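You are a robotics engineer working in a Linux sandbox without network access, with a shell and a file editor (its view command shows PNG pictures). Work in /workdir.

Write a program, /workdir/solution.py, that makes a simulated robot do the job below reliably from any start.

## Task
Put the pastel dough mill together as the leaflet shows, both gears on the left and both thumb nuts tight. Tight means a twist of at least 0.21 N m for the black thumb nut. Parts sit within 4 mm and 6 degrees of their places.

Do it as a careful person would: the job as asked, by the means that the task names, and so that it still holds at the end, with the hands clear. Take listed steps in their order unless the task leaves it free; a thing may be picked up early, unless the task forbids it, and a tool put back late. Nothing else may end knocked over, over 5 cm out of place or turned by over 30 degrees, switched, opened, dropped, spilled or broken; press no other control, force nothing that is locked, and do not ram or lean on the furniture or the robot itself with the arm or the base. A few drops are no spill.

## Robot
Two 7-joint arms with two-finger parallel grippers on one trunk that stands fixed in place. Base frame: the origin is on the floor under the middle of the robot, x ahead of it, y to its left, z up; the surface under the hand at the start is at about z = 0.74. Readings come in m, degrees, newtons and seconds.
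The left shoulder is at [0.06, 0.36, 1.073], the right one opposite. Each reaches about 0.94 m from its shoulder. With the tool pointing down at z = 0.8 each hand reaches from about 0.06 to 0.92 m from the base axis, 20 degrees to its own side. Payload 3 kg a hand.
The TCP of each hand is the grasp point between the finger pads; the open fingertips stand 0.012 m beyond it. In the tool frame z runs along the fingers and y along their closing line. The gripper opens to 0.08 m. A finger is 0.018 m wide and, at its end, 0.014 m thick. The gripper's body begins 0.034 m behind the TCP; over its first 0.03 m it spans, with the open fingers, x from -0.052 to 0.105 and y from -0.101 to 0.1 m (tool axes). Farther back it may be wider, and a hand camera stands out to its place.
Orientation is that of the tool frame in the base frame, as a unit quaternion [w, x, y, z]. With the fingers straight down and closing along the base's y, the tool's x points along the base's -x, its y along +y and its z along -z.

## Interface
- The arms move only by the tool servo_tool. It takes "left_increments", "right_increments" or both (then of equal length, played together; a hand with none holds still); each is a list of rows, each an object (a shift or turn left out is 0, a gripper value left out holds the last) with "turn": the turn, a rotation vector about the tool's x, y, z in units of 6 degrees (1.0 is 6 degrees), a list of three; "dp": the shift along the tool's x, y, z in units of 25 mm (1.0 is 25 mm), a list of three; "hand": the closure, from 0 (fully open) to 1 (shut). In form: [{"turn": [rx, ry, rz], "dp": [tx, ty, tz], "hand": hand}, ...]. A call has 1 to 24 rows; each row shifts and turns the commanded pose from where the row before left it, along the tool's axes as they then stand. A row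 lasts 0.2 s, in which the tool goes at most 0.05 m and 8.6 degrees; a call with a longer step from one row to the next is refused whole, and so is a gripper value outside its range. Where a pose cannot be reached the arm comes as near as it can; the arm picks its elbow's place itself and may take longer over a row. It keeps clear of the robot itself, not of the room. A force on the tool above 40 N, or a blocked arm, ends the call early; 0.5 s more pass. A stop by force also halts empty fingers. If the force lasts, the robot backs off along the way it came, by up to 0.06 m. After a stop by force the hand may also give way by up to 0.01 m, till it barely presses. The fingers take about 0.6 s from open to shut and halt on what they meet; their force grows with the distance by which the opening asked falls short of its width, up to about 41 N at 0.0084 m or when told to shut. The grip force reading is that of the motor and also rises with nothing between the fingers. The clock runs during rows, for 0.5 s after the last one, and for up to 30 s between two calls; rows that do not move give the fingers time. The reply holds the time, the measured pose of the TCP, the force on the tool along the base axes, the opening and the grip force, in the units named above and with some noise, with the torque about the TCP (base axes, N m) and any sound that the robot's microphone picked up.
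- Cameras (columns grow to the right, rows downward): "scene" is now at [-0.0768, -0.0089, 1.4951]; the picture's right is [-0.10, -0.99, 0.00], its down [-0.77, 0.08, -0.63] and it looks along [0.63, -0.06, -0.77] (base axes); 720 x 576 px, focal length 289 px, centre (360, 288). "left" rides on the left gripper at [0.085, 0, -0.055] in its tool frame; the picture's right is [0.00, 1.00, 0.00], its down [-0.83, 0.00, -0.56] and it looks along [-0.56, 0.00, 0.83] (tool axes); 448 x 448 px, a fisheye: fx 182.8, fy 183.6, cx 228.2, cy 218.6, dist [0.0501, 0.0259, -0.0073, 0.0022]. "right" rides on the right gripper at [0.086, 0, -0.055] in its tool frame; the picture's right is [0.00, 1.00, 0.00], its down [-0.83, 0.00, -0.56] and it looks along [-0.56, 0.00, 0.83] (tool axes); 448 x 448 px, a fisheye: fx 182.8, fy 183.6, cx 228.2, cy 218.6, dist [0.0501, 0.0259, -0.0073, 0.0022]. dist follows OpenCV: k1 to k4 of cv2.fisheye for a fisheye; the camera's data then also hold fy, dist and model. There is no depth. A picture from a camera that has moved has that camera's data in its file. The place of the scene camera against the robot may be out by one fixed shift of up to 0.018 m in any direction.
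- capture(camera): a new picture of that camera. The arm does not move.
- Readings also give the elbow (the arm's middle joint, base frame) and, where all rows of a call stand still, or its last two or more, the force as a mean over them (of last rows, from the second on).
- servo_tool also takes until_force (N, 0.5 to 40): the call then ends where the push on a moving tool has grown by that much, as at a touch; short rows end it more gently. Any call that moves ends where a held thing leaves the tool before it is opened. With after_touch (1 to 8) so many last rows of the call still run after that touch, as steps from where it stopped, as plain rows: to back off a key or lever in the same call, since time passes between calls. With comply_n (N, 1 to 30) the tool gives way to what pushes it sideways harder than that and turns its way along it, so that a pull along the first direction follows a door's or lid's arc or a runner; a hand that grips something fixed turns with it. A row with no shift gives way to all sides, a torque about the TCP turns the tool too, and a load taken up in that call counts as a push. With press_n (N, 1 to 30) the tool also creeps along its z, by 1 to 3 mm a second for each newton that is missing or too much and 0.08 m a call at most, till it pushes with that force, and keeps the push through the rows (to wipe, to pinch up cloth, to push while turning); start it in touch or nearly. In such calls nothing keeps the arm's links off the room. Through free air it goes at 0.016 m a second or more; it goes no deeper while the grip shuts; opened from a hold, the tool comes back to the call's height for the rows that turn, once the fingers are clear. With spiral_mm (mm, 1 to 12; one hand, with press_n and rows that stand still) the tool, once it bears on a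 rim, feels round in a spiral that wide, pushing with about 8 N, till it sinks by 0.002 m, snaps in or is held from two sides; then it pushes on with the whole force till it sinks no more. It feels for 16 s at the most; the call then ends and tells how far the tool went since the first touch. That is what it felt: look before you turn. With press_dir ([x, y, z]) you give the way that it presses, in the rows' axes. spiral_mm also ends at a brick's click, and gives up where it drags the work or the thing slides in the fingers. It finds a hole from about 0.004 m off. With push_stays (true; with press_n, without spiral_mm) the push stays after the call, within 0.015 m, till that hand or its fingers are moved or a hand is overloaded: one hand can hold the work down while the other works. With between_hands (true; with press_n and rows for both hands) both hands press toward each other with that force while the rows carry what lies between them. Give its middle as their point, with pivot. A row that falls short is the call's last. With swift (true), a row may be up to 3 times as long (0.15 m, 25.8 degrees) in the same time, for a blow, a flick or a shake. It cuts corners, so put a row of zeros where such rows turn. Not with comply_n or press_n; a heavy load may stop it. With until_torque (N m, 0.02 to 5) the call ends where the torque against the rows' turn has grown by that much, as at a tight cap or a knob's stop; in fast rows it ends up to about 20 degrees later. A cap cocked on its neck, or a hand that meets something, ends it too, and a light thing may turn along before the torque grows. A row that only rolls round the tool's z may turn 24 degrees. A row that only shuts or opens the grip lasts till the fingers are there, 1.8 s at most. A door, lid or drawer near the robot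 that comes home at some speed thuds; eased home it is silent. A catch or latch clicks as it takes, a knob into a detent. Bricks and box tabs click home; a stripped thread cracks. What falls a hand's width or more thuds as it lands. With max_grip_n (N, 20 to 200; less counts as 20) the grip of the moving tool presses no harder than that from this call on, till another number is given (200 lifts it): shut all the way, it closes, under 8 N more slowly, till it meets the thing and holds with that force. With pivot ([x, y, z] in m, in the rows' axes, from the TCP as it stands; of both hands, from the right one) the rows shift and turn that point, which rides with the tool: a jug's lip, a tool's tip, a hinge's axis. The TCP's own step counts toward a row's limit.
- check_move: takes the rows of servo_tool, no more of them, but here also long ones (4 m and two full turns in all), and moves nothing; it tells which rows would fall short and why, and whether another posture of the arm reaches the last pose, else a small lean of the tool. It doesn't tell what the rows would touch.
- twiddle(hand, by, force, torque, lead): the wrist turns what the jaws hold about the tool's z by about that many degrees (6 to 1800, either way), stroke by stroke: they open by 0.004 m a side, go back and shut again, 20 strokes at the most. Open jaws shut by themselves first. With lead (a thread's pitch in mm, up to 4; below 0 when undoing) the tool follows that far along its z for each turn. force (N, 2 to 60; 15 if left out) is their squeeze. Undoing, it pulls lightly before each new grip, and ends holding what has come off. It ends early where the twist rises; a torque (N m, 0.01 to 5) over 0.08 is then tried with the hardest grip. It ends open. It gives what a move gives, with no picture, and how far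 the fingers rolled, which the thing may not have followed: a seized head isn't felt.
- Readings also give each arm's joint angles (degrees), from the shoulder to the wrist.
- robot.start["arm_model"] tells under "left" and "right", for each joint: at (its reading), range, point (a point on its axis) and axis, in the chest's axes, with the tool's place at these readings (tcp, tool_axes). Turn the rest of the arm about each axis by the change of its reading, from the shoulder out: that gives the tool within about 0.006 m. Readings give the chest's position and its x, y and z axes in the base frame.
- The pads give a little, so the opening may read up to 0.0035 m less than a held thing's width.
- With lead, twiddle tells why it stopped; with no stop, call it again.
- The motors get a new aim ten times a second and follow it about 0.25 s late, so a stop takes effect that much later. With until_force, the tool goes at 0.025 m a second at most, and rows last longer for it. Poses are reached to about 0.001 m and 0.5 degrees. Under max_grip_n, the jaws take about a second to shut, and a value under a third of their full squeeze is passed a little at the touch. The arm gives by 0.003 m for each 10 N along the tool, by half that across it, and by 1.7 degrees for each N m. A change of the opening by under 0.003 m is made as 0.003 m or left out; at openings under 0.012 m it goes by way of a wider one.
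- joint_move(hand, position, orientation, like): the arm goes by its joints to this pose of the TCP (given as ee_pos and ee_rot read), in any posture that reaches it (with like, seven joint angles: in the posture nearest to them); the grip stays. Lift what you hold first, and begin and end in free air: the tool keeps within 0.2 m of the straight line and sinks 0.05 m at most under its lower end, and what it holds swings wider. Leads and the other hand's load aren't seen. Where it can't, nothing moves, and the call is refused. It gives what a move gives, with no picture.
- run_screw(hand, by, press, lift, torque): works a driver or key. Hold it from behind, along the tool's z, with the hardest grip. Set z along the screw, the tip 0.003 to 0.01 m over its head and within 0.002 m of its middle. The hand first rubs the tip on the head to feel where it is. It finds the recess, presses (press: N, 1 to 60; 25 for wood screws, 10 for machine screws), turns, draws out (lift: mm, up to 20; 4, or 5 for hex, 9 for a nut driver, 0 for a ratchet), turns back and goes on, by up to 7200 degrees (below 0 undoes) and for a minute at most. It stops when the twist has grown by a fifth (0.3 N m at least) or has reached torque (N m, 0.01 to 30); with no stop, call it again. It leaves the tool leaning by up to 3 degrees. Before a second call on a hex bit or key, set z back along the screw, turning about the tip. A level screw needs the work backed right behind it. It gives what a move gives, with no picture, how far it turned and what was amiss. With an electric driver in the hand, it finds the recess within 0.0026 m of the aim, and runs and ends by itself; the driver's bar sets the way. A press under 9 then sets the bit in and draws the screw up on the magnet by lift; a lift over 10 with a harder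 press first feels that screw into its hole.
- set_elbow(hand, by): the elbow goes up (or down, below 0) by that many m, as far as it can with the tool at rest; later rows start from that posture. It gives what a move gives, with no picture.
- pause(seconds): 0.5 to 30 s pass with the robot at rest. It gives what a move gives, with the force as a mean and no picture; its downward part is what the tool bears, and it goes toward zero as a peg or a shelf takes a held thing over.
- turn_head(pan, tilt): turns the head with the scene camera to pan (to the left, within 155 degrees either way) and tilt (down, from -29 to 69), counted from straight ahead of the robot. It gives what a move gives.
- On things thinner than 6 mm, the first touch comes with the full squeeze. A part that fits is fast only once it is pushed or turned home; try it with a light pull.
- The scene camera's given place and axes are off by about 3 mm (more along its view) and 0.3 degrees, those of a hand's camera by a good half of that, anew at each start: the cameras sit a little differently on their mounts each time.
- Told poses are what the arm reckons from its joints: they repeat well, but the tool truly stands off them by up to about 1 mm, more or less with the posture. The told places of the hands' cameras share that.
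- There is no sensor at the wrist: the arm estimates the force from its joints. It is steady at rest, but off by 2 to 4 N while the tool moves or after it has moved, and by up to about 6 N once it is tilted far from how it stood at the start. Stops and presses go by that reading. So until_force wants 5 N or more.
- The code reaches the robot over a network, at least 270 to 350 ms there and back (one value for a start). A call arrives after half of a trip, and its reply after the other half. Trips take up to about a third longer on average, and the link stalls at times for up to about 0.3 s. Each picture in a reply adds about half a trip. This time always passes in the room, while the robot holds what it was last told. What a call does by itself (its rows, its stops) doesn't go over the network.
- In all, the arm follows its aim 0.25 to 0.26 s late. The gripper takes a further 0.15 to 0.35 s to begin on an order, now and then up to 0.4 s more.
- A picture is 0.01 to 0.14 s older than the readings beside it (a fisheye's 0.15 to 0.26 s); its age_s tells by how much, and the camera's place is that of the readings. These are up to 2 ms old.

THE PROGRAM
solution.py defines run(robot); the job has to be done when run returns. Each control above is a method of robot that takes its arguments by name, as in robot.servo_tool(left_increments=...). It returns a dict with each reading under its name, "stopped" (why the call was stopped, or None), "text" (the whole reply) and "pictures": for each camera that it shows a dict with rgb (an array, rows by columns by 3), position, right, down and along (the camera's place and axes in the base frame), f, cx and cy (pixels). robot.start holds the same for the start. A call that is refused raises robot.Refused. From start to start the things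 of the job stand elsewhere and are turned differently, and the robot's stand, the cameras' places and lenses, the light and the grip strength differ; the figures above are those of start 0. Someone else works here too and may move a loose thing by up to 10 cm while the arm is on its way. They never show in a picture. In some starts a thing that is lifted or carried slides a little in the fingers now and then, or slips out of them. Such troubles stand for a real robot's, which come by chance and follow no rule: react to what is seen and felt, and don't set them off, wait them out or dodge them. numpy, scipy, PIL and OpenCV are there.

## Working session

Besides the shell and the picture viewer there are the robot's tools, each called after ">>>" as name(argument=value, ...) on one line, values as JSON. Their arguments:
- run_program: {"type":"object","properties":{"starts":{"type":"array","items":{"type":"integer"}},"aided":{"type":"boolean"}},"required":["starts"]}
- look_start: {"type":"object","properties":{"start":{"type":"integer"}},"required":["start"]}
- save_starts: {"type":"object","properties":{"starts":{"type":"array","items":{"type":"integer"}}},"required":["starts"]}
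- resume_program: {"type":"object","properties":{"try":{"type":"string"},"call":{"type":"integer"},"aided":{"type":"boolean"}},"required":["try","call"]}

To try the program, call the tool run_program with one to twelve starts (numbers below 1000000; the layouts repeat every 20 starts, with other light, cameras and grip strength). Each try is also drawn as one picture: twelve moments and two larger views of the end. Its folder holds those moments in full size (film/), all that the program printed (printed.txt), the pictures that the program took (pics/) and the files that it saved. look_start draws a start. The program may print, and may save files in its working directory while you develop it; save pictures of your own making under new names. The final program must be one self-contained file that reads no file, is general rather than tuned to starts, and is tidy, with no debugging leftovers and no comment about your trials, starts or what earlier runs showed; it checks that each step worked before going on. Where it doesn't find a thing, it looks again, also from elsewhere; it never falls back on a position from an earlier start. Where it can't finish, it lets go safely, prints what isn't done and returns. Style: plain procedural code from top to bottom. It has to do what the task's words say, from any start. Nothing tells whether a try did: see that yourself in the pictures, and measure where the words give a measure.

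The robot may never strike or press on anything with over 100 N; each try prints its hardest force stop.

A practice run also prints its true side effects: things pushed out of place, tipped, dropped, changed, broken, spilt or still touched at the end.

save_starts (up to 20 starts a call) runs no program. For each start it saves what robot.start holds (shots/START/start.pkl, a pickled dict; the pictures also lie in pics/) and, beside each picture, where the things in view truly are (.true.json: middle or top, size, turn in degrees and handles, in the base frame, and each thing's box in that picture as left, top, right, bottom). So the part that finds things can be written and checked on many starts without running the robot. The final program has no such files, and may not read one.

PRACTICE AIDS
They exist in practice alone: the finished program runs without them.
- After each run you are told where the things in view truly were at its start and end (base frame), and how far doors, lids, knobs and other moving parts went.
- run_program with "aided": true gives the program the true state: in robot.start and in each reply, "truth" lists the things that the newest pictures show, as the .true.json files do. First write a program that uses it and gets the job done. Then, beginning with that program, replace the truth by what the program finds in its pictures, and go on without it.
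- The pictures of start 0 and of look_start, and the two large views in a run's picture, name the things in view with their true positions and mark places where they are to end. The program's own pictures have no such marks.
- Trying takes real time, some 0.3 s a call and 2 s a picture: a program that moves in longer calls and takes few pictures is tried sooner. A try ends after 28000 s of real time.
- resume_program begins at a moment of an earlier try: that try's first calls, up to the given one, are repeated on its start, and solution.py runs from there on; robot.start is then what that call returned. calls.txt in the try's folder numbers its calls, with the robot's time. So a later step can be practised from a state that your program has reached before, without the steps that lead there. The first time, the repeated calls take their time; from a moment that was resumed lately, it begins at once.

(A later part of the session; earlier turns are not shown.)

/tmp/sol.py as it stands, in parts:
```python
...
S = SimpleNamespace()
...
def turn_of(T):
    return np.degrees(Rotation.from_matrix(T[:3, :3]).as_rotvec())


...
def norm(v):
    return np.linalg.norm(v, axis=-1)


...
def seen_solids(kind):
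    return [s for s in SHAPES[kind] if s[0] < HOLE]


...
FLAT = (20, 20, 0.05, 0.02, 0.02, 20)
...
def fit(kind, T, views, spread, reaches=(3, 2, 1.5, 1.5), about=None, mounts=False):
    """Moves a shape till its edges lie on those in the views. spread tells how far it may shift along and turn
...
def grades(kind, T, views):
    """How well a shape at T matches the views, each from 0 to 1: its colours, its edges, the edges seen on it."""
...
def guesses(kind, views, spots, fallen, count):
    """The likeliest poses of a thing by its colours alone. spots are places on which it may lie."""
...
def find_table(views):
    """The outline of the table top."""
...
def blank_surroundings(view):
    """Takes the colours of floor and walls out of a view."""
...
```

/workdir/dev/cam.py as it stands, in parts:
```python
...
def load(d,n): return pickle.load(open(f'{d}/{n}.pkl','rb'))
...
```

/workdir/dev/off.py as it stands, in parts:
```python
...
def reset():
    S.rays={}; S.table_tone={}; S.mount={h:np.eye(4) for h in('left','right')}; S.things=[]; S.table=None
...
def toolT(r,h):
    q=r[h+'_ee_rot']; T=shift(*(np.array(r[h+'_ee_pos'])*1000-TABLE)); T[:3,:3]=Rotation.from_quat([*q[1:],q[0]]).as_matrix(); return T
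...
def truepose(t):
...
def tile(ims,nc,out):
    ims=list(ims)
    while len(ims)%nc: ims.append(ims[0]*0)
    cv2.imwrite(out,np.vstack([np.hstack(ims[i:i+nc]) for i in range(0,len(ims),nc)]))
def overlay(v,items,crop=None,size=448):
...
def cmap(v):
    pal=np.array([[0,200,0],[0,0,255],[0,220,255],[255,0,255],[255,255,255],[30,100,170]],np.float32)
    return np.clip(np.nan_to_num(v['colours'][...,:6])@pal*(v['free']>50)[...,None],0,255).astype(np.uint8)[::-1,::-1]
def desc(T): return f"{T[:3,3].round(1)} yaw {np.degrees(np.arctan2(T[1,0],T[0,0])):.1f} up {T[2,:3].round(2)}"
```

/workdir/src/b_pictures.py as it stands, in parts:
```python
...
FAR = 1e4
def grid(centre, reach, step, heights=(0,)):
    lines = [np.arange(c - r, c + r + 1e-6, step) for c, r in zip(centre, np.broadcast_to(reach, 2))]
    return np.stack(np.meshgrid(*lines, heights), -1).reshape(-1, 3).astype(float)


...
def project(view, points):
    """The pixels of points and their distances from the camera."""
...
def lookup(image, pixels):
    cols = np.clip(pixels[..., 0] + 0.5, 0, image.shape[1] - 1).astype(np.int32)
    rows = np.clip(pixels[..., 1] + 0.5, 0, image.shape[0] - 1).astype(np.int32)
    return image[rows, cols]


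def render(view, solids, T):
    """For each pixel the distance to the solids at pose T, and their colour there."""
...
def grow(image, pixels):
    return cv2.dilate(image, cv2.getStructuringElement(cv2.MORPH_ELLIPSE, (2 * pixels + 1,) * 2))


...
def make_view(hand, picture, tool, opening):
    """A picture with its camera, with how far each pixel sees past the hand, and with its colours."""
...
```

>>> run_program(starts=[20,21,22,23,24,25,26,27,28,29,30,31], aided=true)

```text
start 20: the program ran to its end; ended at 73 s after 34 calls; force stops 0; side effects: none; picture: runs/010_start20/film.png
truly, at the start (base frame, m): flour pan middle [0.372, 0.304, 0.751], turned -85.0 degrees; bottom bearing middle [0.49, 0.195, 0.751], turned 35.0 degrees; bottom bearing middle [0.546, 0.167, 0.751], turned 28.0 degrees; hand wheel roller middle [0.667, -0.099, 0.769], turned 97.0 degrees; spacer block middle [0.401, 0.182, 0.761], turned -156.0 degrees; spacer block middle [0.521, 0.374, 0.761], turned -116.0 degrees; plain roller middle [0.471, -0.294, 0.78], turned -78.0 degrees; top bearing middle [0.632, 0.18, 0.761], turned -107.0 degrees; top bearing middle [0.599, 0.286, 0.761], turned 8.0 degrees; top plate middle [0.429, -0.052, 0.758], turned -91.0 degrees; black thumb nut middle [0.391, -0.19, 0.752], turned -162.0 degrees; black thumb nut middle [0.369, -0.409, 0.752], turned -163.0 degrees; roller rest middle [0.512, -0.293, 0.761], turned -78.0 degrees; leaflet middle [0.797, 0.286, 0.873], turned -94.0 degrees; wooden rest middle [0.429, -0.052, 0.747], turned -91.0 degrees
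truly, at the end (base frame, m): flour pan middle [0.372, 0.304, 0.751], turned -85.0 degrees; bottom bearing middle [0.49, 0.195, 0.751], turned 35.0 degrees; bottom bearing middle [0.546, 0.167, 0.751], turned 28.0 degrees; hand wheel roller middle [0.667, -0.099, 0.769], turned 97.0 degrees; spacer block middle [0.401, 0.182, 0.761], turned -156.0 degrees; spacer block middle [0.521, 0.374, 0.761], turned -116.0 degrees; plain roller middle [0.471, -0.294, 0.78], turned -78.0 degrees; top bearing middle [0.632, 0.18, 0.761], turned -107.0 degrees; top bearing middle [0.599, 0.286, 0.761], turned 8.0 degrees; top plate middle [0.429, -0.052, 0.758], turned -91.0 degrees; black thumb nut middle [0.391, -0.19, 0.752], turned -162.0 degrees; black thumb nut middle [0.369, -0.409, 0.752], turned -163.0 degrees
0.5823207592402359 [ 5.55665813e+02 -4.00268442e+01 -6.58538508e-03]
real 56 cpu 2

start 21: the program ran to its end; ended at 73 s after 34 calls; force stops 0; side effects: none; picture: runs/010_start21/film.png
truly, at the start (base frame, m): flour pan middle [0.596, 0.276, 0.751], turned 98.0 degrees; bottom bearing middle [0.427, 0.25, 0.751], turned -124.0 degrees; bottom bearing middle [0.559, 0.124, 0.751], turned -72.0 degrees; hand wheel roller middle [0.747, -0.181, 0.769], turned 59.0 degrees; spacer block middle [0.724, -0.015, 0.761], turned -142.0 degrees; spacer block middle [0.618, 0.157, 0.761], turned 93.0 degrees; plain roller middle [0.543, -0.357, 0.78], turned -89.0 degrees; top bearing middle [0.516, 0.411, 0.761], turned 142.0 degrees; top bearing middle [0.5, 0.221, 0.761], turned 77.0 degrees; top plate middle [0.453, -0.076, 0.758], turned -84.0 degrees; black thumb nut middle [0.475, -0.219, 0.752], turned 86.0 degrees; black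 thumb nut middle [0.48, -0.31, 0.752], turned -69.0 degrees; roller rest middle [0.583, -0.363, 0.761], turned -89.0 degrees; wooden rest middle [0.453, -0.076, 0.747], turned -84.0 degrees; leaflet middle [0.955, 0.196, 0.873], turned -89.0 degrees
truly, at the end (base frame, m): flour pan middle [0.596, 0.276, 0.751], turned 98.0 degrees; bottom bearing middle [0.427, 0.25, 0.751], turned -124.0 degrees; bottom bearing middle [0.559, 0.124, 0.751], turned -72.0 degrees; hand wheel roller middle [0.747, -0.181, 0.769], turned 59.0 degrees; spacer block middle [0.724, -0.015, 0.761], turned -142.0 degrees; spacer block middle [0.618, 0.157, 0.761], turned 93.0 degrees; plain roller middle [0.543, -0.357, 0.78], turned -89.0 degrees; top bearing middle [0.516, 0.411, 0.761], turned 142.0 degrees; top bearing middle [0.5, 0.221, 0.761], turned 77.0 degrees; top plate middle [0.453, -0.076, 0.758], turned -84.0 degrees; black thumb nut middle [0.475, -0.219, 0.752], turned 86.0 degrees; black thumb nut middle [0.48, -0.31, 0.752], turned -69.0 degrees
0.7787226867909662 [ 6.08410297e+02 -5.28582632e+01 -7.38094662e-02]
real 55 cpu 2

start 22: the program ran to its end; ended at 76 s after 35 calls; force stops 0; side effects: none; picture: runs/010_start22/film.png
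truly, at the start (base frame, m): flour pan middle [0.514, 0.334, 0.751], turned 178.0 degrees; bottom bearing middle [0.379, 0.086, 0.751], turned -148.0 degrees; bottom bearing middle [0.516, 0.177, 0.751], turned 80.0 degrees; hand wheel roller middle [0.679, -0.29, 0.773], turned 173.0 degrees; spacer block middle [0.611, 0.125, 0.761], turned 120.0 degrees; spacer block middle [0.331, 0.302, 0.761], turned -86.0 degrees; plain roller middle [0.516, -0.236, 0.78], turned -111.0 degrees; top bearing middle [0.501, 0.251, 0.761], turned 100.0 degrees; top bearing middle [0.313, 0.239, 0.761], turned -15.0 degrees; top plate middle [0.382, -0.119, 0.758], turned -85.0 degrees; black thumb nut middle [0.395, -0.254, 0.752], turned 141.0 degrees; black thumb nut middle [0.307, -0.26, 0.752], turned 155.0 degrees; roller rest middle [0.551, -0.256, 0.761], turned -111.0 degrees
truly, at the end (base frame, m): flour pan middle [0.514, 0.334, 0.751], turned 178.0 degrees; bottom bearing middle [0.379, 0.086, 0.751], turned -148.0 degrees; bottom bearing middle [0.516, 0.177, 0.751], turned 80.0 degrees; hand wheel roller middle [0.679, -0.29, 0.773], turned 173.0 degrees; spacer block middle [0.611, 0.125, 0.761], turned 120.0 degrees; spacer block middle [0.331, 0.302, 0.761], turned -86.0 degrees; plain roller middle [0.516, -0.236, 0.78], turned -111.0 degrees; top bearing middle [0.501, 0.251, 0.761], turned 100.0 degrees; top bearing middle [0.313, 0.239, 0.761], turned -15.0 degrees; top plate middle [0.382, -0.119, 0.758], turned -85.0 degrees; black thumb nut middle [0.395, -0.254, 0.752], turned 141.0 degrees; black thumb nut middle [0.307, -0.26, 0.752], turned 155.0 degrees
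0.7209181992206651 [ 5.09076753e+02 -4.82478773e-01 -2.56561483e-02]
real 55 cpu 2

start 23: the program ran to its end; ended at 75 s after 34 calls; force stops 0; side effects: none; picture: runs/010_start23/film.png
truly, at the start (base frame, m): flour pan middle [0.501, 0.368, 0.751], turned -82.0 degrees; bottom bearing middle [0.592, -0.118, 0.751], turned 179.0 degrees; bottom bearing middle [0.62, 0.282, 0.751], turned -67.0 degrees; hand wheel roller middle [0.609, -0.281, 0.777], turned 58.0 degrees; spacer block middle [0.33, 0.171, 0.761], turned -118.0 degrees; spacer block middle [0.511, 0.202, 0.761], turned 177.0 degrees; plain roller middle [0.453, -0.273, 0.78], turned -89.0 degrees; top bearing middle [0.652, -0.06, 0.761], turned 80.0 degrees; top bearing middle [0.437, 0.255, 0.761], turned 25.0 degrees; top plate middle [0.377, 0.039, 0.758], turned -81.0 degrees; black thumb nut middle [0.347, -0.161, 0.752], turned -141.0 degrees; black thumb nut middle [0.384, -0.284, 0.752], turned -55.0 degrees; roller rest middle [0.493, -0.279, 0.761], turned -89.0 degrees; leaflet middle [0.802, 0.208, 0.873], turned -91.0 degrees; wooden rest middle [0.377, 0.039, 0.747], turned -81.0 degrees
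truly, at the end (base frame, m): flour pan middle [0.501, 0.368, 0.751], turned -82.0 degrees; bottom bearing middle [0.592, -0.118, 0.751], turned 179.0 degrees; bottom bearing middle [0.62, 0.282, 0.751], turned -67.0 degrees; hand wheel roller middle [0.609, -0.281, 0.777], turned 58.0 degrees; spacer block middle [0.33, 0.171, 0.761], turned -118.0 degrees; spacer block middle [0.511, 0.202, 0.761], turned 177.0 degrees; plain roller middle [0.453, -0.273, 0.78], turned -89.0 degrees; top bearing middle [0.652, -0.06, 0.761], turned 80.0 degrees; top bearing middle [0.437, 0.255, 0.761], turned 25.0 degrees; top plate middle [0.377, 0.039, 0.758], turned -81.0 degrees; black thumb nut middle [0.347, -0.161, 0.752], turned -141.0 degrees; black thumb nut middle [0.384, -0.284, 0.752], turned -55.0 degrees
0.7165875048866664 [ 5.10212210e+02  5.32887290e-01 -7.09462303e-02]
real 58 cpu 2

start 24: the program ran to its end; ended at 74 s after 34 calls; force stops 0; side effects: none; picture: runs/010_start24/film.png
truly, at the start (base frame, m): flour pan middle [0.511, 0.312, 0.751], turned -130.0 degrees; bottom bearing middle [0.629, 0.053, 0.751], turned -97.0 degrees; bottom bearing middle [0.408, 0.21, 0.751], turned -28.0 degrees; hand wheel roller middle [0.677, -0.085, 0.769], turned 25.0 degrees; spacer block middle [0.285, -0.051, 0.761], turned 20.0 degrees; spacer block middle [0.627, 0.407, 0.761], turned -89.0 degrees; plain roller middle [0.431, -0.277, 0.78], turned -88.0 degrees; top bearing middle [0.344, 0.215, 0.761], turned 79.0 degrees; top bearing middle [0.337, 0.281, 0.761], turned 119.0 degrees; top plate middle [0.374, 0.045, 0.758], turned -108.0 degrees; black thumb nut middle [0.398, -0.144, 0.752], turned -172.0 degrees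; black thumb nut middle [0.308, -0.134, 0.752], turned -136.0 degrees; leaflet middle [0.815, 0.24, 0.873], turned -97.0 degrees; roller rest middle [0.471, -0.282, 0.761], turned -88.0 degrees
truly, at the end (base frame, m): flour pan middle [0.511, 0.312, 0.751], turned -130.0 degrees; bottom bearing middle [0.629, 0.053, 0.751], turned -97.0 degrees; bottom bearing middle [0.408, 0.21, 0.751], turned -28.0 degrees; hand wheel roller middle [0.677, -0.085, 0.769], turned 25.0 degrees; spacer block middle [0.285, -0.051, 0.761], turned 20.0 degrees; spacer block middle [0.627, 0.407, 0.761], turned -89.0 degrees; plain roller middle [0.431, -0.277, 0.78], turned -88.0 degrees; top bearing middle [0.344, 0.215, 0.761], turned 79.0 degrees; top bearing middle [0.337, 0.281, 0.761], turned 119.0 degrees; top plate middle [0.374, 0.045, 0.758], turned -108.0 degrees; black thumb nut middle [0.398, -0.144, 0.752], turned -172.0 degrees; black thumb nut middle [0.308, -0.134, 0.752], turned -136.0 degrees
0.6829794026778324 [ 5.05247555e+02  2.17581511e+00 -4.95225857e-02]
real 59 cpu 2

start 25: the program ran to its end; ended at 75 s after 34 calls; force stops 0; side effects: none; picture: runs/010_start25/film.png
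truly, at the start (base frame, m): flour pan middle [0.5, 0.249, 0.751], turned 178.0 degrees; bottom bearing middle [0.399, 0.362, 0.751], turned 27.0 degrees; bottom bearing middle [0.526, 0.449, 0.751], turned 129.0 degrees; hand wheel roller middle [0.626, -0.039, 0.769], turned 41.0 degrees; spacer block middle [0.342, 0.372, 0.761], turned -20.0 degrees; spacer block middle [0.367, 0.184, 0.761], turned -80.0 degrees; plain roller middle [0.403, -0.244, 0.78], turned -83.0 degrees; top bearing middle [0.382, 0.236, 0.761], turned -131.0 degrees; top bearing middle [0.64, 0.285, 0.761], turned 27.0 degrees; top plate middle [0.367, 0.035, 0.758], turned -91.0 degrees; black thumb nut middle [0.291, -0.085, 0.752], turned 3.0 degrees; black thumb nut middle [0.31, -0.162, 0.752], turned -60.0 degrees; leaflet middle [0.824, 0.336, 0.873], turned -101.0 degrees; roller rest middle [0.444, -0.246, 0.761], turned -83.0 degrees; wooden rest middle [0.367, 0.035, 0.747], turned -91.0 degrees
truly, at the end (base frame, m): flour pan middle [0.5, 0.249, 0.751], turned 178.0 degrees; bottom bearing middle [0.399, 0.362, 0.751], turned 27.0 degrees; bottom bearing middle [0.526, 0.449, 0.751], turned 129.0 degrees; hand wheel roller middle [0.626, -0.039, 0.769], turned 41.0 degrees; spacer block middle [0.342, 0.372, 0.761], turned -20.0 degrees; spacer block middle [0.367, 0.184, 0.761], turned -80.0 degrees; plain roller middle [0.403, -0.244, 0.78], turned -83.0 degrees; top bearing middle [0.382, 0.236, 0.761], turned -131.0 degrees; top bearing middle [0.64, 0.285, 0.761], turned 27.0 degrees; top plate middle [0.367, 0.035, 0.758], turned -91.0 degrees; black thumb nut middle [0.291, -0.085, 0.752], turned 3.0 degrees; black thumb nut middle [0.31, -0.162, 0.752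], turned -60.0 degrees
0.7103019004837688 [ 5.08872473e+02  5.06575884e+01 -8.86986954e-02]
real 58 cpu 2

start 26: the program ran to its end; ended at 74 s after 34 calls; force stops 0; side effects: none; picture: runs/010_start26/film.png
truly, at the start (base frame, m): flour pan middle [0.524, 0.367, 0.751], turned 61.0 degrees; bottom bearing middle [0.787, 0.058, 0.751], turned -36.0 degrees; bottom bearing middle [0.519, 0.27, 0.751], turned 133.0 degrees; hand wheel roller middle [0.682, -0.239, 0.78], turned -55.0 degrees; spacer block middle [0.605, 0.212, 0.761], turned 173.0 degrees; spacer block middle [0.448, 0.02, 0.761], turned -112.0 degrees; plain roller middle [0.602, -0.265, 0.78], turned -55.0 degrees; top bearing middle [0.649, 0.378, 0.761], turned -170.0 degrees; top bearing middle [0.636, 0.281, 0.761], turned -68.0 degrees; top plate middle [0.525, 0.05, 0.758], turned -90.0 degrees; black thumb nut middle [0.487, -0.193, 0.752], turned -178.0 degrees; black thumb nut middle [0.471, -0.299, 0.752], turned -115.0 degrees; roller rest middle [0.639, -0.248, 0.761], turned -55.0 degrees; wooden rest middle [0.525, 0.05, 0.747], turned -90.0 degrees
truly, at the end (base frame, m): flour pan middle [0.524, 0.367, 0.751], turned 61.0 degrees; bottom bearing middle [0.787, 0.058, 0.751], turned -36.0 degrees; bottom bearing middle [0.519, 0.27, 0.751], turned 133.0 degrees; hand wheel roller middle [0.682, -0.239, 0.78], turned -55.0 degrees; spacer block middle [0.605, 0.212, 0.761], turned 173.0 degrees; spacer block middle [0.448, 0.02, 0.761], turned -112.0 degrees; plain roller middle [0.602, -0.265, 0.78], turned -55.0 degrees; top bearing middle [0.649, 0.378, 0.761], turned -170.0 degrees; top bearing middle [0.636, 0.281, 0.761], turned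 -68.0 degrees; top plate middle [0.525, 0.05, 0.758], turned -90.0 degrees; black thumb nut middle [0.487, -0.193, 0.752], turned -178.0 degrees; black thumb nut middle [0.471, -0.299, 0.752], turned -115.0 degrees
0.7111241036931636 [ 6.59535886e+02  4.81810545e+01 -7.44390472e-02]
real 61 cpu 2

start 27: the program ran to its end; ended at 71 s after 34 calls; force stops 0; side effects: none; picture: runs/010_start27/film.png
truly, at the start (base frame, m): flour pan middle [0.574, 0.37, 0.751], turned 100.0 degrees; bottom bearing middle [0.557, 0.214, 0.751], turned 99.0 degrees; bottom bearing middle [0.511, 0.265, 0.751], turned -175.0 degrees; hand wheel roller middle [0.646, -0.269, 0.78], turned -106.0 degrees; spacer block middle [0.485, 0.367, 0.761], turned 150.0 degrees; spacer block middle [0.626, 0.211, 0.761], turned -103.0 degrees; plain roller middle [0.576, -0.225, 0.78], turned -106.0 degrees; top bearing middle [0.365, 0.237, 0.761], turned 103.0 degrees; top bearing middle [0.422, 0.219, 0.761], turned -140.0 degrees; top plate middle [0.424, 0.086, 0.758], turned -85.0 degrees; black thumb nut middle [0.47, -0.094, 0.752], turned 169.0 degrees; black thumb nut middle [0.432, -0.211, 0.752], turned -148.0 degrees; roller rest middle [0.613, -0.242, 0.761], turned -106.0 degrees; leaflet middle [0.809, 0.326, 0.873], turned -90.0 degrees; wooden rest middle [0.424, 0.086, 0.747], turned -85.0 degrees
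truly, at the end (base frame, m): flour pan middle [0.574, 0.37, 0.751], turned 100.0 degrees; bottom bearing middle [0.557, 0.214, 0.751], turned 99.0 degrees; bottom bearing middle [0.511, 0.265, 0.751], turned -175.0 degrees; hand wheel roller middle [0.646, -0.269, 0.78], turned -106.0 degrees; spacer block middle [0.485, 0.367, 0.761], turned 150.0 degrees; spacer block middle [0.626, 0.211, 0.761], turned -103.0 degrees; plain roller middle [0.576, -0.225, 0.78], turned -106.0 degrees; top bearing middle [0.365, 0.237, 0.761], turned 103.0 degrees; top bearing middle [0.422, 0.219, 0.761], turned -140.0 degrees; top plate middle [0.424, 0.086, 0.758], turned -85.0 degrees; black thumb nut middle [0.47, -0.094, 0.752], turned 169.0 degrees; black thumb nut middle [0.432, -0.211, 0.752], turned -148.0 degrees
0.7753965841669994 [ 5.56692304e+02  4.81379119e+01 -1.02616343e-02]
real 55 cpu 2

start 28: the program ran to its end; ended at 73 s after 33 calls; force stops 0; side effects: none; picture: runs/010_start28/film.png
truly, at the start (base frame, m): flour pan middle [0.736, 0.403, 0.751], turned -37.0 degrees; bottom bearing middle [0.616, 0.481, 0.751], turned 93.0 degrees; bottom bearing middle [0.738, -0.03, 0.751], turned 34.0 degrees; hand wheel roller middle [0.712, -0.195, 0.78], turned -83.0 degrees; spacer block middle [0.411, 0.235, 0.761], turned 51.0 degrees; spacer block middle [0.59, 0.225, 0.761], turned -147.0 degrees; plain roller middle [0.629, -0.182, 0.78], turned -83.0 degrees; top bearing middle [0.66, 0.228, 0.761], turned -53.0 degrees; top bearing middle [0.427, 0.334, 0.761], turned -80.0 degrees; top plate middle [0.439, 0.024, 0.758], turned -80.0 degrees; black thumb nut middle [0.511, -0.149, 0.752], turned 81.0 degrees; black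 thumb nut middle [0.458, -0.239, 0.752], turned 72.0 degrees; roller rest middle [0.67, -0.184, 0.761], turned -83.0 degrees; wooden rest middle [0.439, 0.024, 0.747], turned -80.0 degrees
truly, at the end (base frame, m): flour pan middle [0.736, 0.403, 0.751], turned -37.0 degrees; bottom bearing middle [0.616, 0.481, 0.751], turned 93.0 degrees; bottom bearing middle [0.738, -0.03, 0.751], turned 34.0 degrees; hand wheel roller middle [0.712, -0.195, 0.78], turned -83.0 degrees; spacer block middle [0.411, 0.235, 0.761], turned 51.0 degrees; spacer block middle [0.59, 0.225, 0.761], turned -147.0 degrees; plain roller middle [0.629, -0.182, 0.78], turned -83.0 degrees; top bearing middle [0.66, 0.228, 0.761], turned -53.0 degrees; top bearing middle [0.427, 0.334, 0.761], turned -80.0 degrees; top plate middle [0.439, 0.024, 0.758], turned -80.0 degrees; black thumb nut middle [0.511, -0.149, 0.752], turned 81.0 degrees; black thumb nut middle [0.458, -0.239, 0.752], turned 72.0 degrees
0.6266125796931307 [ 6.05669024e+02  4.11933134e+01 -1.93886078e-02]
real 54 cpu 2

start 29: the program ran to its end; ended at 73 s after 34 calls; force stops 0; side effects: none; picture: runs/010_start29/film.png
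truly, at the start (base frame, m): flour pan middle [0.396, 0.261, 0.751], turned -107.0 degrees; bottom bearing middle [0.603, 0.264, 0.751], turned 80.0 degrees; bottom bearing middle [0.524, 0.321, 0.751], turned -104.0 degrees; hand wheel roller middle [0.776, -0.096, 0.769], turned -124.0 degrees; spacer block middle [0.341, 0.112, 0.761], turned 110.0 degrees; spacer block middle [0.62, 0.153, 0.761], turned 93.0 degrees; plain roller middle [0.509, -0.3, 0.78], turned -96.0 degrees; top bearing middle [0.498, 0.269, 0.761], turned 173.0 degrees; top bearing middle [0.557, 0.46, 0.761], turned -102.0 degrees; top plate middle [0.424, 0.038, 0.758], turned -101.0 degrees; black thumb nut middle [0.457, -0.161, 0.752], turned -79.0 degrees; black thumb nut middle [0.402, -0.17, 0.752], turned -12.0 degrees; roller rest middle [0.548, -0.31, 0.761], turned -96.0 degrees; leaflet middle [0.849, 0.285, 0.873], turned -83.0 degrees; wooden rest middle [0.424, 0.038, 0.747], turned -101.0 degrees
truly, at the end (base frame, m): flour pan middle [0.396, 0.261, 0.751], turned -107.0 degrees; bottom bearing middle [0.603, 0.264, 0.751], turned 80.0 degrees; bottom bearing middle [0.524, 0.321, 0.751], turned -104.0 degrees; hand wheel roller middle [0.776, -0.096, 0.769], turned -124.0 degrees; spacer block middle [0.341, 0.112, 0.761], turned 110.0 degrees; spacer block middle [0.62, 0.153, 0.761], turned 93.0 degrees; plain roller middle [0.509, -0.3, 0.78], turned -96.0 degrees; top bearing middle [0.498, 0.269, 0.761], turned 173.0 degrees; top bearing middle [0.557, 0.46, 0.761], turned -102.0 degrees; top plate middle [0.424, 0.038, 0.758], turned -101.0 degrees; black thumb nut middle [0.457, -0.161, 0.752], turned -79.0 degrees; black thumb nut middle [0.402, -0.17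, 0.752], turned -12.0 degrees
0.7225033901886148 [ 5.55826639e+02 -1.49486829e+00 -1.02118431e-01]
real 55 cpu 2

start 30: the program ran to its end; ended at 75 s after 34 calls; force stops 0; side effects: none; picture: runs/010_start30/film.png
truly, at the start (base frame, m): flour pan middle [0.5, 0.148, 0.751], turned 112.0 degrees; bottom bearing middle [0.28, 0.181, 0.751], turned -126.0 degrees; bottom bearing middle [0.391, 0.24, 0.751], turned -124.0 degrees; hand wheel roller middle [0.619, -0.144, 0.769], turned 77.0 degrees; spacer block middle [0.598, 0.098, 0.761], turned -1.0 degrees; spacer block middle [0.353, 0.393, 0.761], turned 162.0 degrees; plain roller middle [0.398, -0.308, 0.78], turned -90.0 degrees; top bearing middle [0.387, 0.185, 0.761], turned -177.0 degrees; top bearing middle [0.341, 0.05, 0.761], turned 120.0 degrees; top plate middle [0.322, -0.084, 0.758], turned -78.0 degrees; black thumb nut middle [0.266, -0.261, 0.752], turned -26.0 degrees; black thumb nut middle [0.364, -0.438, 0.752], turned 84.0 degrees; roller rest middle [0.438, -0.315, 0.761], turned -90.0 degrees; leaflet middle [0.751, 0.267, 0.873], turned -84.0 degrees
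truly, at the end (base frame, m): flour pan middle [0.5, 0.148, 0.751], turned 112.0 degrees; bottom bearing middle [0.28, 0.181, 0.751], turned -126.0 degrees; bottom bearing middle [0.391, 0.24, 0.751], turned -124.0 degrees; hand wheel roller middle [0.619, -0.144, 0.769], turned 77.0 degrees; spacer block middle [0.598, 0.098, 0.761], turned -1.0 degrees; spacer block middle [0.353, 0.393, 0.761], turned 162.0 degrees; plain roller middle [0.398, -0.308, 0.78], turned -90.0 degrees; top bearing middle [0.387, 0.185, 0.761], turned -177.0 degrees; top bearing middle [0.341, 0.05, 0.761], turned 120.0 degrees; top plate middle [0.322, -0.084, 0.758], turned -78.0 degrees; black thumb nut middle [0.266, -0.261, 0.752], turned -26.0 degrees; black thumb nut middle [0.364, -0.438, 0.752], turned 84.0 degrees
0.5732045439286632 [ 4.55143574e+02 -3.90089220e+01 -3.15621209e-02]
real 59 cpu 2

start 31: the program ran to its end; ended at 73 s after 34 calls; force stops 0; side effects: none; picture: runs/010_start31/film.png
truly, at the start (base frame, m): flour pan middle [0.656, 0.33, 0.751], turned -144.0 degrees; bottom bearing middle [0.454, 0.088, 0.751], turned -116.0 degrees; bottom bearing middle [0.61, 0.184, 0.751], turned 80.0 degrees; hand wheel roller middle [0.778, -0.106, 0.769], turned -173.0 degrees; spacer block middle [0.711, 0.231, 0.761], turned 167.0 degrees; spacer block middle [0.456, 0.276, 0.761], turned -81.0 degrees; plain roller middle [0.577, -0.29, 0.78], turned -97.0 degrees; top bearing middle [0.481, 0.354, 0.761], turned -59.0 degrees; top bearing middle [0.528, 0.176, 0.761], turned 155.0 degrees; top plate middle [0.482, -0.071, 0.758], turned -92.0 degrees; black thumb nut middle [0.463, -0.23, 0.752], turned 90.0 degrees; black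 thumb nut middle [0.471, -0.381, 0.752], turned 27.0 degrees; roller rest middle [0.616, -0.301, 0.761], turned -97.0 degrees; wooden rest middle [0.482, -0.071, 0.747], turned -92.0 degrees; leaflet middle [0.905, 0.277, 0.873], turned -99.0 degrees
truly, at the end (base frame, m): flour pan middle [0.656, 0.33, 0.751], turned -144.0 degrees; bottom bearing middle [0.454, 0.088, 0.751], turned -116.0 degrees; bottom bearing middle [0.61, 0.184, 0.751], turned 80.0 degrees; hand wheel roller middle [0.778, -0.106, 0.769], turned -173.0 degrees; spacer block middle [0.711, 0.231, 0.761], turned 167.0 degrees; spacer block middle [0.456, 0.276, 0.761], turned -81.0 degrees; plain roller middle [0.577, -0.29, 0.78], turned -97.0 degrees; top bearing middle [0.481, 0.354, 0.761], turned -59.0 degrees; top bearing middle [0.528, 0.176, 0.761], turned 155.0 degrees; top plate middle [0.482, -0.071, 0.758], turned -92.0 degrees; black thumb nut middle [0.463, -0.23, 0.752], turned 90.0 degrees; black thumb nut middle [0.471, -0.381, 0.752], turned 27.0 degrees
0.7299430609668885 [ 6.09173566e+02 -5.64515813e+00  8.98829229e-03]
real 55 cpu 2
```

```bash
cd /workdir && cat >> dev/off.py <<'E'
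def readlog(d):
    L=[]; f=open(d+'/log.pkl','rb')
    while True:
        try: L.append(pickle.load(f))
        except Exception: return L
def withpics(d):
    """log entries with rgb filled in lazily: returns log and dict index->png path"""
    L=readlog(d); files=sorted(glob.glob(d+'/pics/*.png'),key=lambda p:int(os.path.basename(p).split('_')[0])); files=[p for p in files if not os.path.basename(p).startswith('000')]
    idx=[i for i,(n,kw,r) in enumerate(L) if i and not isinstance(r,str) and r.get('pictures')]
    return L,dict(zip(idx,files))
def logviews(d,only=None):
    L,P=withpics(d); rd={}; out=[]
    for i,(n,kw,r) in enumerate(L):
        if isinstance(r,str): continue
        rd.update(r)
        if i in P and (only is None or not out or i in only):
            h=kw['camera']; pic=dict(r['pictures'][h],rgb=cv2.imread(P[i])[...,::-1])
            v=make_view(h,pic,toolT(rd,h),rd[h+'_width']*1000); v['truth']=r.get('truth'); v['call']=i; out.append(v)
    return out
def alltruth(V):
    seen={}
    for v in V:
        for t in v['truth'] or []:
            k,T=truepose(t)
            if not any(k==a and norm(T[:3,3]-B[:3,3])<8 for a,B in seen.values()): seen[len(seen)]=(k,T)
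    return list(seen.values())
E
cat > dev/t4.py <<'E'
exec(open('/workdir/dev/off.py').read())
ims=[]
for s in range(20,32):
    reset(); V=logviews(f'runs/010_start{s}'); W=V[:6]
    S.table=find_table(W); V=[blank_surroundings(v) for v in V]
    G=guesses('frame',W,grid((550,0),(200,200),5),False,3)
    F=fit('frame',G[0],W,FLAT,(8,6,4,3,2)); F0=F
    F=fit('frame',F,V,FLAT,(8,6,4,3,2,2,1.5,1.5,1.5),mounts=True)
    print(s,G[0][:2,3],F0[:2,3],desc(F)[:32],grades('frame',F,V[6:]),*[np.r_[m[:3,3],turn_of(m)].round(1) for m in S.mount.values()],S.table.min(0),S.table.max(0))
    pickle.dump((F,S.mount),open(f'runs/010_start{s}/cal.pkl','wb'))
    if s in(20,28): ims+=[overlay(V[i],[('frame',F)],crop=(F[:3,3]+(0,0,50),130),size=520) for i in(6,7,11)]
tile(ims,3,'viz/a.png')
E
python3 dev/t4.py; ls runs/010_start20/pics | head -12 | tr '\n' ' '
```

```text
20 [555. -40.] [556.31 -44.88] [557.6 -49.   -0. ] yaw -0.0 up  [0.95 0.69 0.71] [-0.3  1.8 -1.6 -0.3  0.3 -0.2] [-0.8 -0.4  0.2 -0.2  0.2 -0.3] [ 360. -745.] [1020.  645.]
21 [610. -50.] [608.35 -53.03] [607.9 -50.9  -0.1] yaw -0.0 up  [0.96 0.67 0.66] [ 1.4  1.  -2.5 -0.   0.1 -0.1] [-0.5 -1.3 -0.2 -0.2  0.4  0.1] [ 365. -750.] [1070.  640.]
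22 [510.   0.] [508.98  -0.82] [508.6   0.8  -0.1] yaw -0.0 up  [0.96 0.68 0.62] [ 1.6 -0.1 -3.1 -0.3  0.1  0.3] [ 0.2  1.5 -2.5  0.  -0.1 -0. ] [ 280. -690.] [975. 690.]
23 [510.   0.] [510.22   0.57] [509.   -0.1  -0.1] yaw 0.0 up [ [0.96 0.65 0.7 ] [-0.6  0.5 -1.2  0.3 -0.1 -0. ] [-0.4  0.7 -1.7 -0.2  0.1  0. ] [ 265. -695.] [970. 695.]
24 [505.   5.] [505.28  -0.85] [507.2   0.3  -0.1] yaw -0.0 up  [0.96 0.69 0.68] [ 0.1  2.5 -1.2 -0.1  0.1  0.2] [ 0.8  0.   1.6 -0.4  0.2 -0. ] [ 265. -700.] [970.  55.]
25 [510.  50.] [508.47  50.87] [508.6  50.7  -0.2] yaw -0.1 up  [0.95 0.69 0.65] [-2.5  1.  -3.5 -0.2  0.3  0.1] [ 2.4  2.  -3.5 -0.1 -0.1  0. ] [ 265. -645.] [970. 740.]
26 [660.  45.] [659.03  48.78] [657.   49.9  -0.1] yaw -0.1 up  [0.96 0.66 0.65] [ 2.  -0.2 -4.1 -0.  -0.1  0.2] [-0.6  2.2 -0.7 -0.2  0.3  0.1] [ 410. -645.] [1100.  740.]
27 [555.  45.] [556.73  48.57] [558.1  49.7  -0. ] yaw -0.1 up  [0.95 0.7  0.66] [ 0.5  2.3  0.4  0.  -0.   0.1] [ 1.1 -0.4  1.4 -0.1  0.1 -0.1] [ 310. -650.] [1025.  745.]
28 [605.  40.] [605.83  48.19] [607.9  49.5   0. ] yaw -0.1 up  [0.95 0.58 0.68] [-1.   0.  -0.2 -0.4  0.2  0. ] [ 1.1  0.6  0.6 -0.1 -0.1 -0. ] [ 360. -650.] [1070.  745.]
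29 [555.   0.] [557.44  -1.64] [557.8  -1.2  -0.2] yaw 0.0 up [ [0.97 0.7  0.67] [ 0.8  1.7 -3.   0.2 -0.   0. ] [-0.1  2.1  1.1 -0.1  0.2  0.1] [ 310. -695.] [1020.  690.]
30 [455. -40.] [455.65 -40.48] [456.8 -41.   -0.1] yaw 0.2 up [ [0.88 0.32 0.52] [-2.1  1.9 -1.   0.2  0.8 -0.3] [-2.5  1.5 -1.7 -0.2  0.7  0.2] [ 210. -750.] [920. 645.]
31 [610. -10.] [608.92  -4.21] [608.5  -0.8   0. ] yaw -0.1 up  [0.96 0.66 0.7 ] [ 0.4 -0.6  2.3  0.   0.1  0.1] [ 2.3  0.  -0.2  0.1  0.1 -0.1] [ 365. -705.] [1080.  700.]
000_left.json 000_left.png 000_right.json 000_right.png 000_scene.json 000_scene.png 005_left.json 005_left.png 007_left.json 007_left.png 010_left.json 010_left.png 
```

View /workdir/viz/a.png

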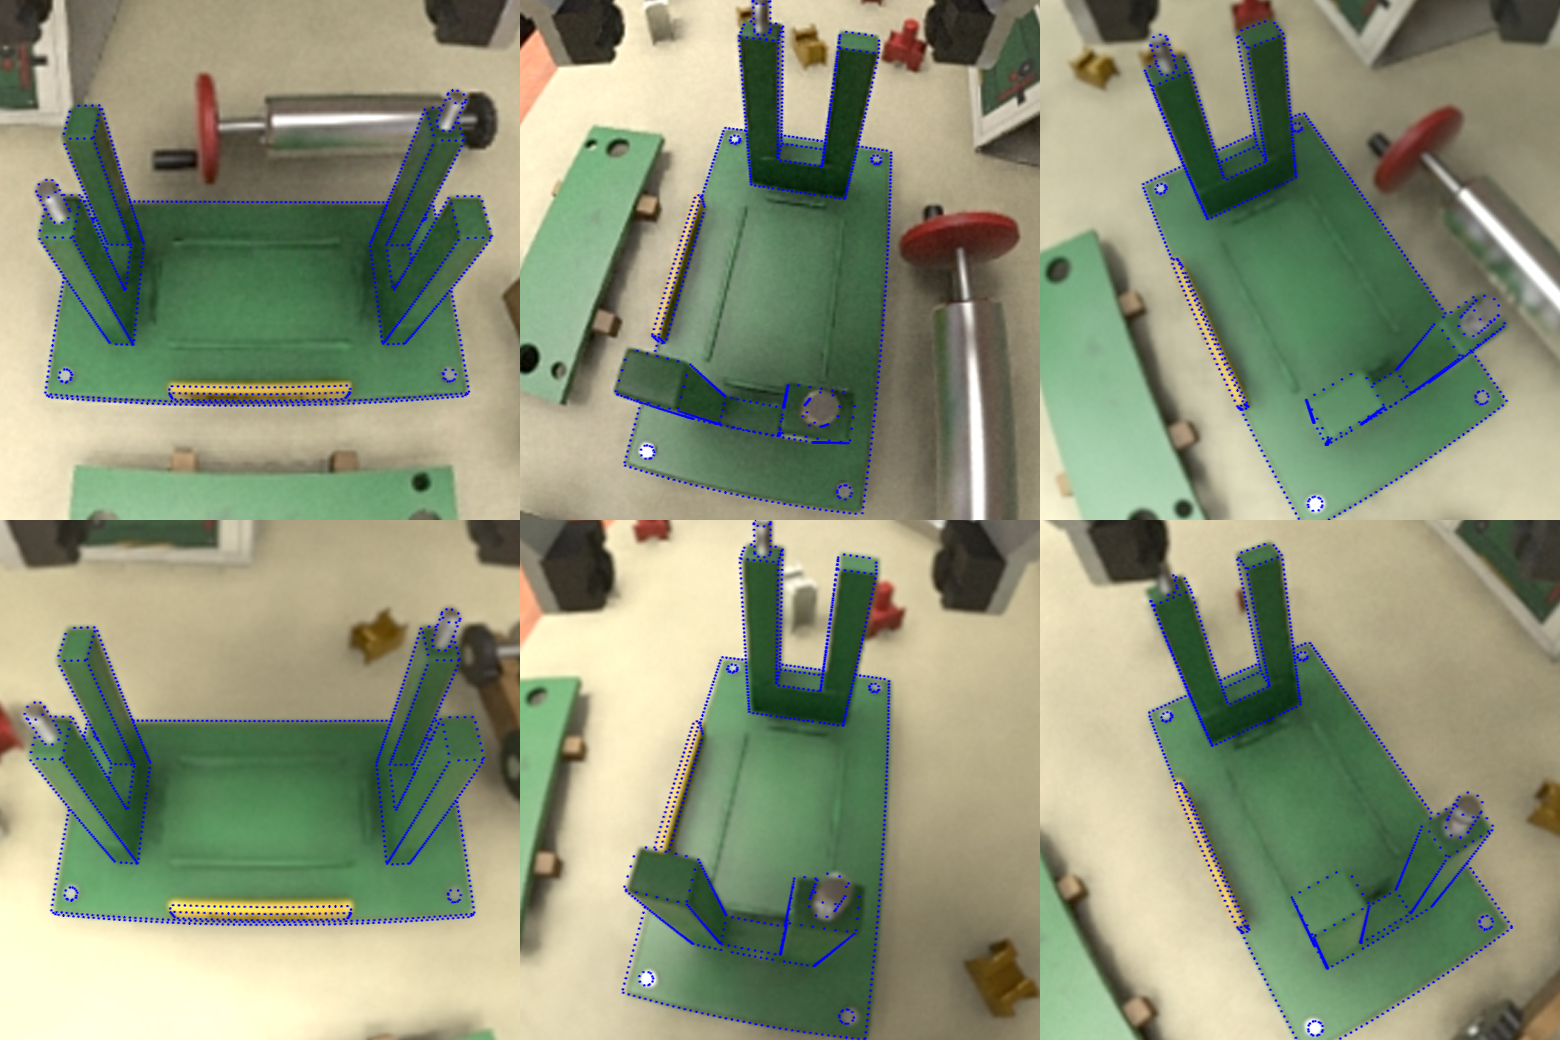

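```bash
cd /workdir && cat > dev/t3.py <<'E'
exec(open('/workdir/dev/off.py').read())
ims=[]
for s in range(20,32):
    reset(); V=logviews(f'runs/010_start{s}'); F,S.mount=pickle.load(open(f'runs/010_start{s}/cal.pkl','rb'))
    items=alltruth(V)+[('frame',F)]
    A=[];B=[];K=[]
    for v in V[:6]:
        tone=np.log(cv2.GaussianBlur(v['rgb'],(0,0),0.5)+6)-S.table_tone[v['hand']]
        f=np.dstack([tone.mean(2),tone[...,0]-tone[...,1],tone[...,1]-tone[...,2]])
        cov=0
        for k,T in items:
            d,c=render(v,seen_solids(k),T); cov=cov|(d<FAR)
            m=(cv2.erode((d<FAR).astype(np.uint8),np.ones((3,3)))>0)&(v['free']==FAR)
            if k=='spacer block': B.append(f[m])
            if k=='thumb nut': K.append(f[m])
        g=grid(F[:2,3],(200,550),5); p,d=project(v,g); ok=(lookup(v['free'],p)==FAR)&(lookup(grow(cov.astype(np.uint8),3),p)==0)
        A.append(lookup(f,p)[ok])
    A=np.vstack(A);B=np.vstack(B);K=np.vstack(K)
    print(s,np.exp(S.table_tone['left']).round(),' '.join('%.1f:%+d,%+d'%(a,*(100*np.median(A[abs(A[:,0]-a)<0.05][:,1:],0))) for a in np.arange(-.6,.51,.1) if (abs(A[:,0]-a)<0.05).sum()>30),'| sp',np.percentile(B[:,2],[25,50,75]),'nut',np.percentile(K[:,0],[25,50,75]),np.percentile(K[:,2],[25,50,75]))
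    if s in(24,28,30): ims+=[overlay(V[0],[]),cmap(V[0])]
tile(ims[::2]+ims[1::2],3,'viz/a.png')
E
python3 dev/t3.py
```

```text
20 [163. 159. 127.] -0.6:+0,+0 -0.5:+1,+0 -0.4:+1,+0 -0.3:+1,+0 -0.2:+0,+0 -0.1:+0,+0 -0.0:+0,+0 0.1:+0,+0 0.2:+0,+0 0.3:+0,-1 0.4:+0,-1 0.5:+0,-1 | sp [-0.12 -0.06 -0.02] nut [-0.96 -0.81 -0.52] [-0.18 -0.15 -0.09]
21 [197. 183. 149.] -0.6:+1,+0 -0.5:+0,+0 -0.4:+0,+0 -0.3:+0,+1 -0.2:+0,+1 -0.1:+0,+0 -0.0:+0,+0 0.1:+0,+0 0.2:+0,+0 0.3:+0,+0 0.4:+0,-1 | sp [-0.11 -0.09 -0.06] nut [-1.13 -0.94 -0.68] [-0.17 -0.14 -0.09]
22 [209. 185. 141.] -0.6:+0,+1 -0.5:+0,+1 -0.4:+1,+1 -0.3:+0,+1 -0.2:+0,+1 -0.1:+0,+0 -0.0:+0,+0 0.1:+0,+0 0.2:-1,+0 0.3:-2,-1 0.4:-6,-3 | sp [-0.12 -0.09 -0.03] nut [-0.93 -0.62 -0.52] [-0.15 -0.13 -0.08]
23 [166. 148. 113.] -0.6:+1,+0 -0.5:+1,+0 -0.4:+1,+0 -0.3:+1,+0 -0.2:+1,+0 -0.1:+0,+0 -0.0:+0,+0 0.1:+0,+0 0.2:+0,-2 | sp [-0.13 -0.1  -0.07] nut [-1.05 -0.93 -0.83] [-0.18 -0.15 -0.09]
24 [150. 146. 118.] -0.6:+2,+1 -0.5:+0,-1 -0.4:+0,+0 -0.3:+0,+0 -0.2:+0,+0 -0.1:+0,+1 -0.0:+0,+0 0.1:+0,+0 0.2:+0,-2 0.3:+0,-3 0.4:-1,-3 0.5:-1,-4 | sp [-0.14 -0.1  -0.05] nut [-1.02 -0.8  -0.62] [-0.17 -0.15 -0.09]
25 [164. 162. 130.] -0.6:+0,+0 -0.5:+1,+0 -0.4:+1,+0 -0.3:+1,+0 -0.2:+0,+1 -0.1:+0,+1 -0.0:+0,+0 0.1:+0,-1 0.2:+0,-2 0.3:-1,-3 | sp [-0.13 -0.1  -0.01] nut [-0.81 -0.59 -0.48] [-0.16 -0.15 -0.11]
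26 [190. 180. 149.] -0.6:+1,+1 -0.5:+1,+2 -0.4:+1,+2 -0.3:+0,+1 -0.2:+0,+1 -0.1:+0,+0 -0.0:+0,+0 0.1:+0,+0 0.2:+0,+0 0.3:+0,+0 | sp [-0.11 -0.08 -0.03] nut [-1.08 -0.9  -0.63] [-0.16 -0.14 -0.09]
27 [174. 158. 131.] -0.6:+0,+0 -0.5:+0,+0 -0.4:+0,+1 -0.3:+0,+1 -0.2:+0,+1 -0.1:+0,+1 -0.0:+0,+0 0.1:+0,+0 0.2:+0,-1 0.3:+0,-1 | sp [-0.11 -0.06 -0.03] nut [-1.15 -0.97 -0.54] [-0.17 -0.15 -0.1 ]
28 [170. 160. 126.] -0.6:+0,+0 -0.5:+1,+0 -0.4:+1,+1 -0.3:+1,+2 -0.2:+0,+2 -0.1:+0,+1 -0.0:+0,+1 0.1:+0,+0 0.2:+0,-1 0.3:+0,-2 0.4:-1,-3 | sp [-0.12 -0.07 -0.03] nut [-1.13 -0.79 -0.46] [-0.16 -0.14 -0.08]
29 [176. 166. 131.] -0.6:+2,+1 -0.5:+1,+0 -0.4:+1,+0 -0.3:+1,+0 -0.2:+0,+0 -0.1:+0,+1 -0.0:+0,+0 0.1:+0,+0 0.2:+0,-1 0.3:+0,-2 0.4:+0,-3 | sp [-0.14 -0.09 -0.03] nut [-1.15 -0.94 -0.68] [-0.18 -0.15 -0.08]
30 [167. 150. 119.] -0.6:+1,+0 -0.5:+1,+0 -0.4:+1,+0 -0.3:+1,+0 -0.2:+1,+0 -0.1:+0,+0 -0.0:+0,+0 0.1:+0,+0 0.2:+0,-2 0.3:+0,-3 | sp [-0.12 -0.1  -0.06] nut [-0.83 -0.69 -0.54] [-0.18 -0.16 -0.1 ]
31 [167. 155. 125.] -0.6:+0,+0 -0.5:+0,+1 -0.4:+1,+1 -0.3:+1,+1 -0.2:+1,+1 -0.1:+0,+1 -0.0:+0,+0 0.1:+0,+0 0.2:+0,+0 0.3:+0,-1 | sp [-0.11 -0.09 -0.04] nut [-1.01 -0.89 -0.6 ] [-0.17 -0.14 -0.08]
```

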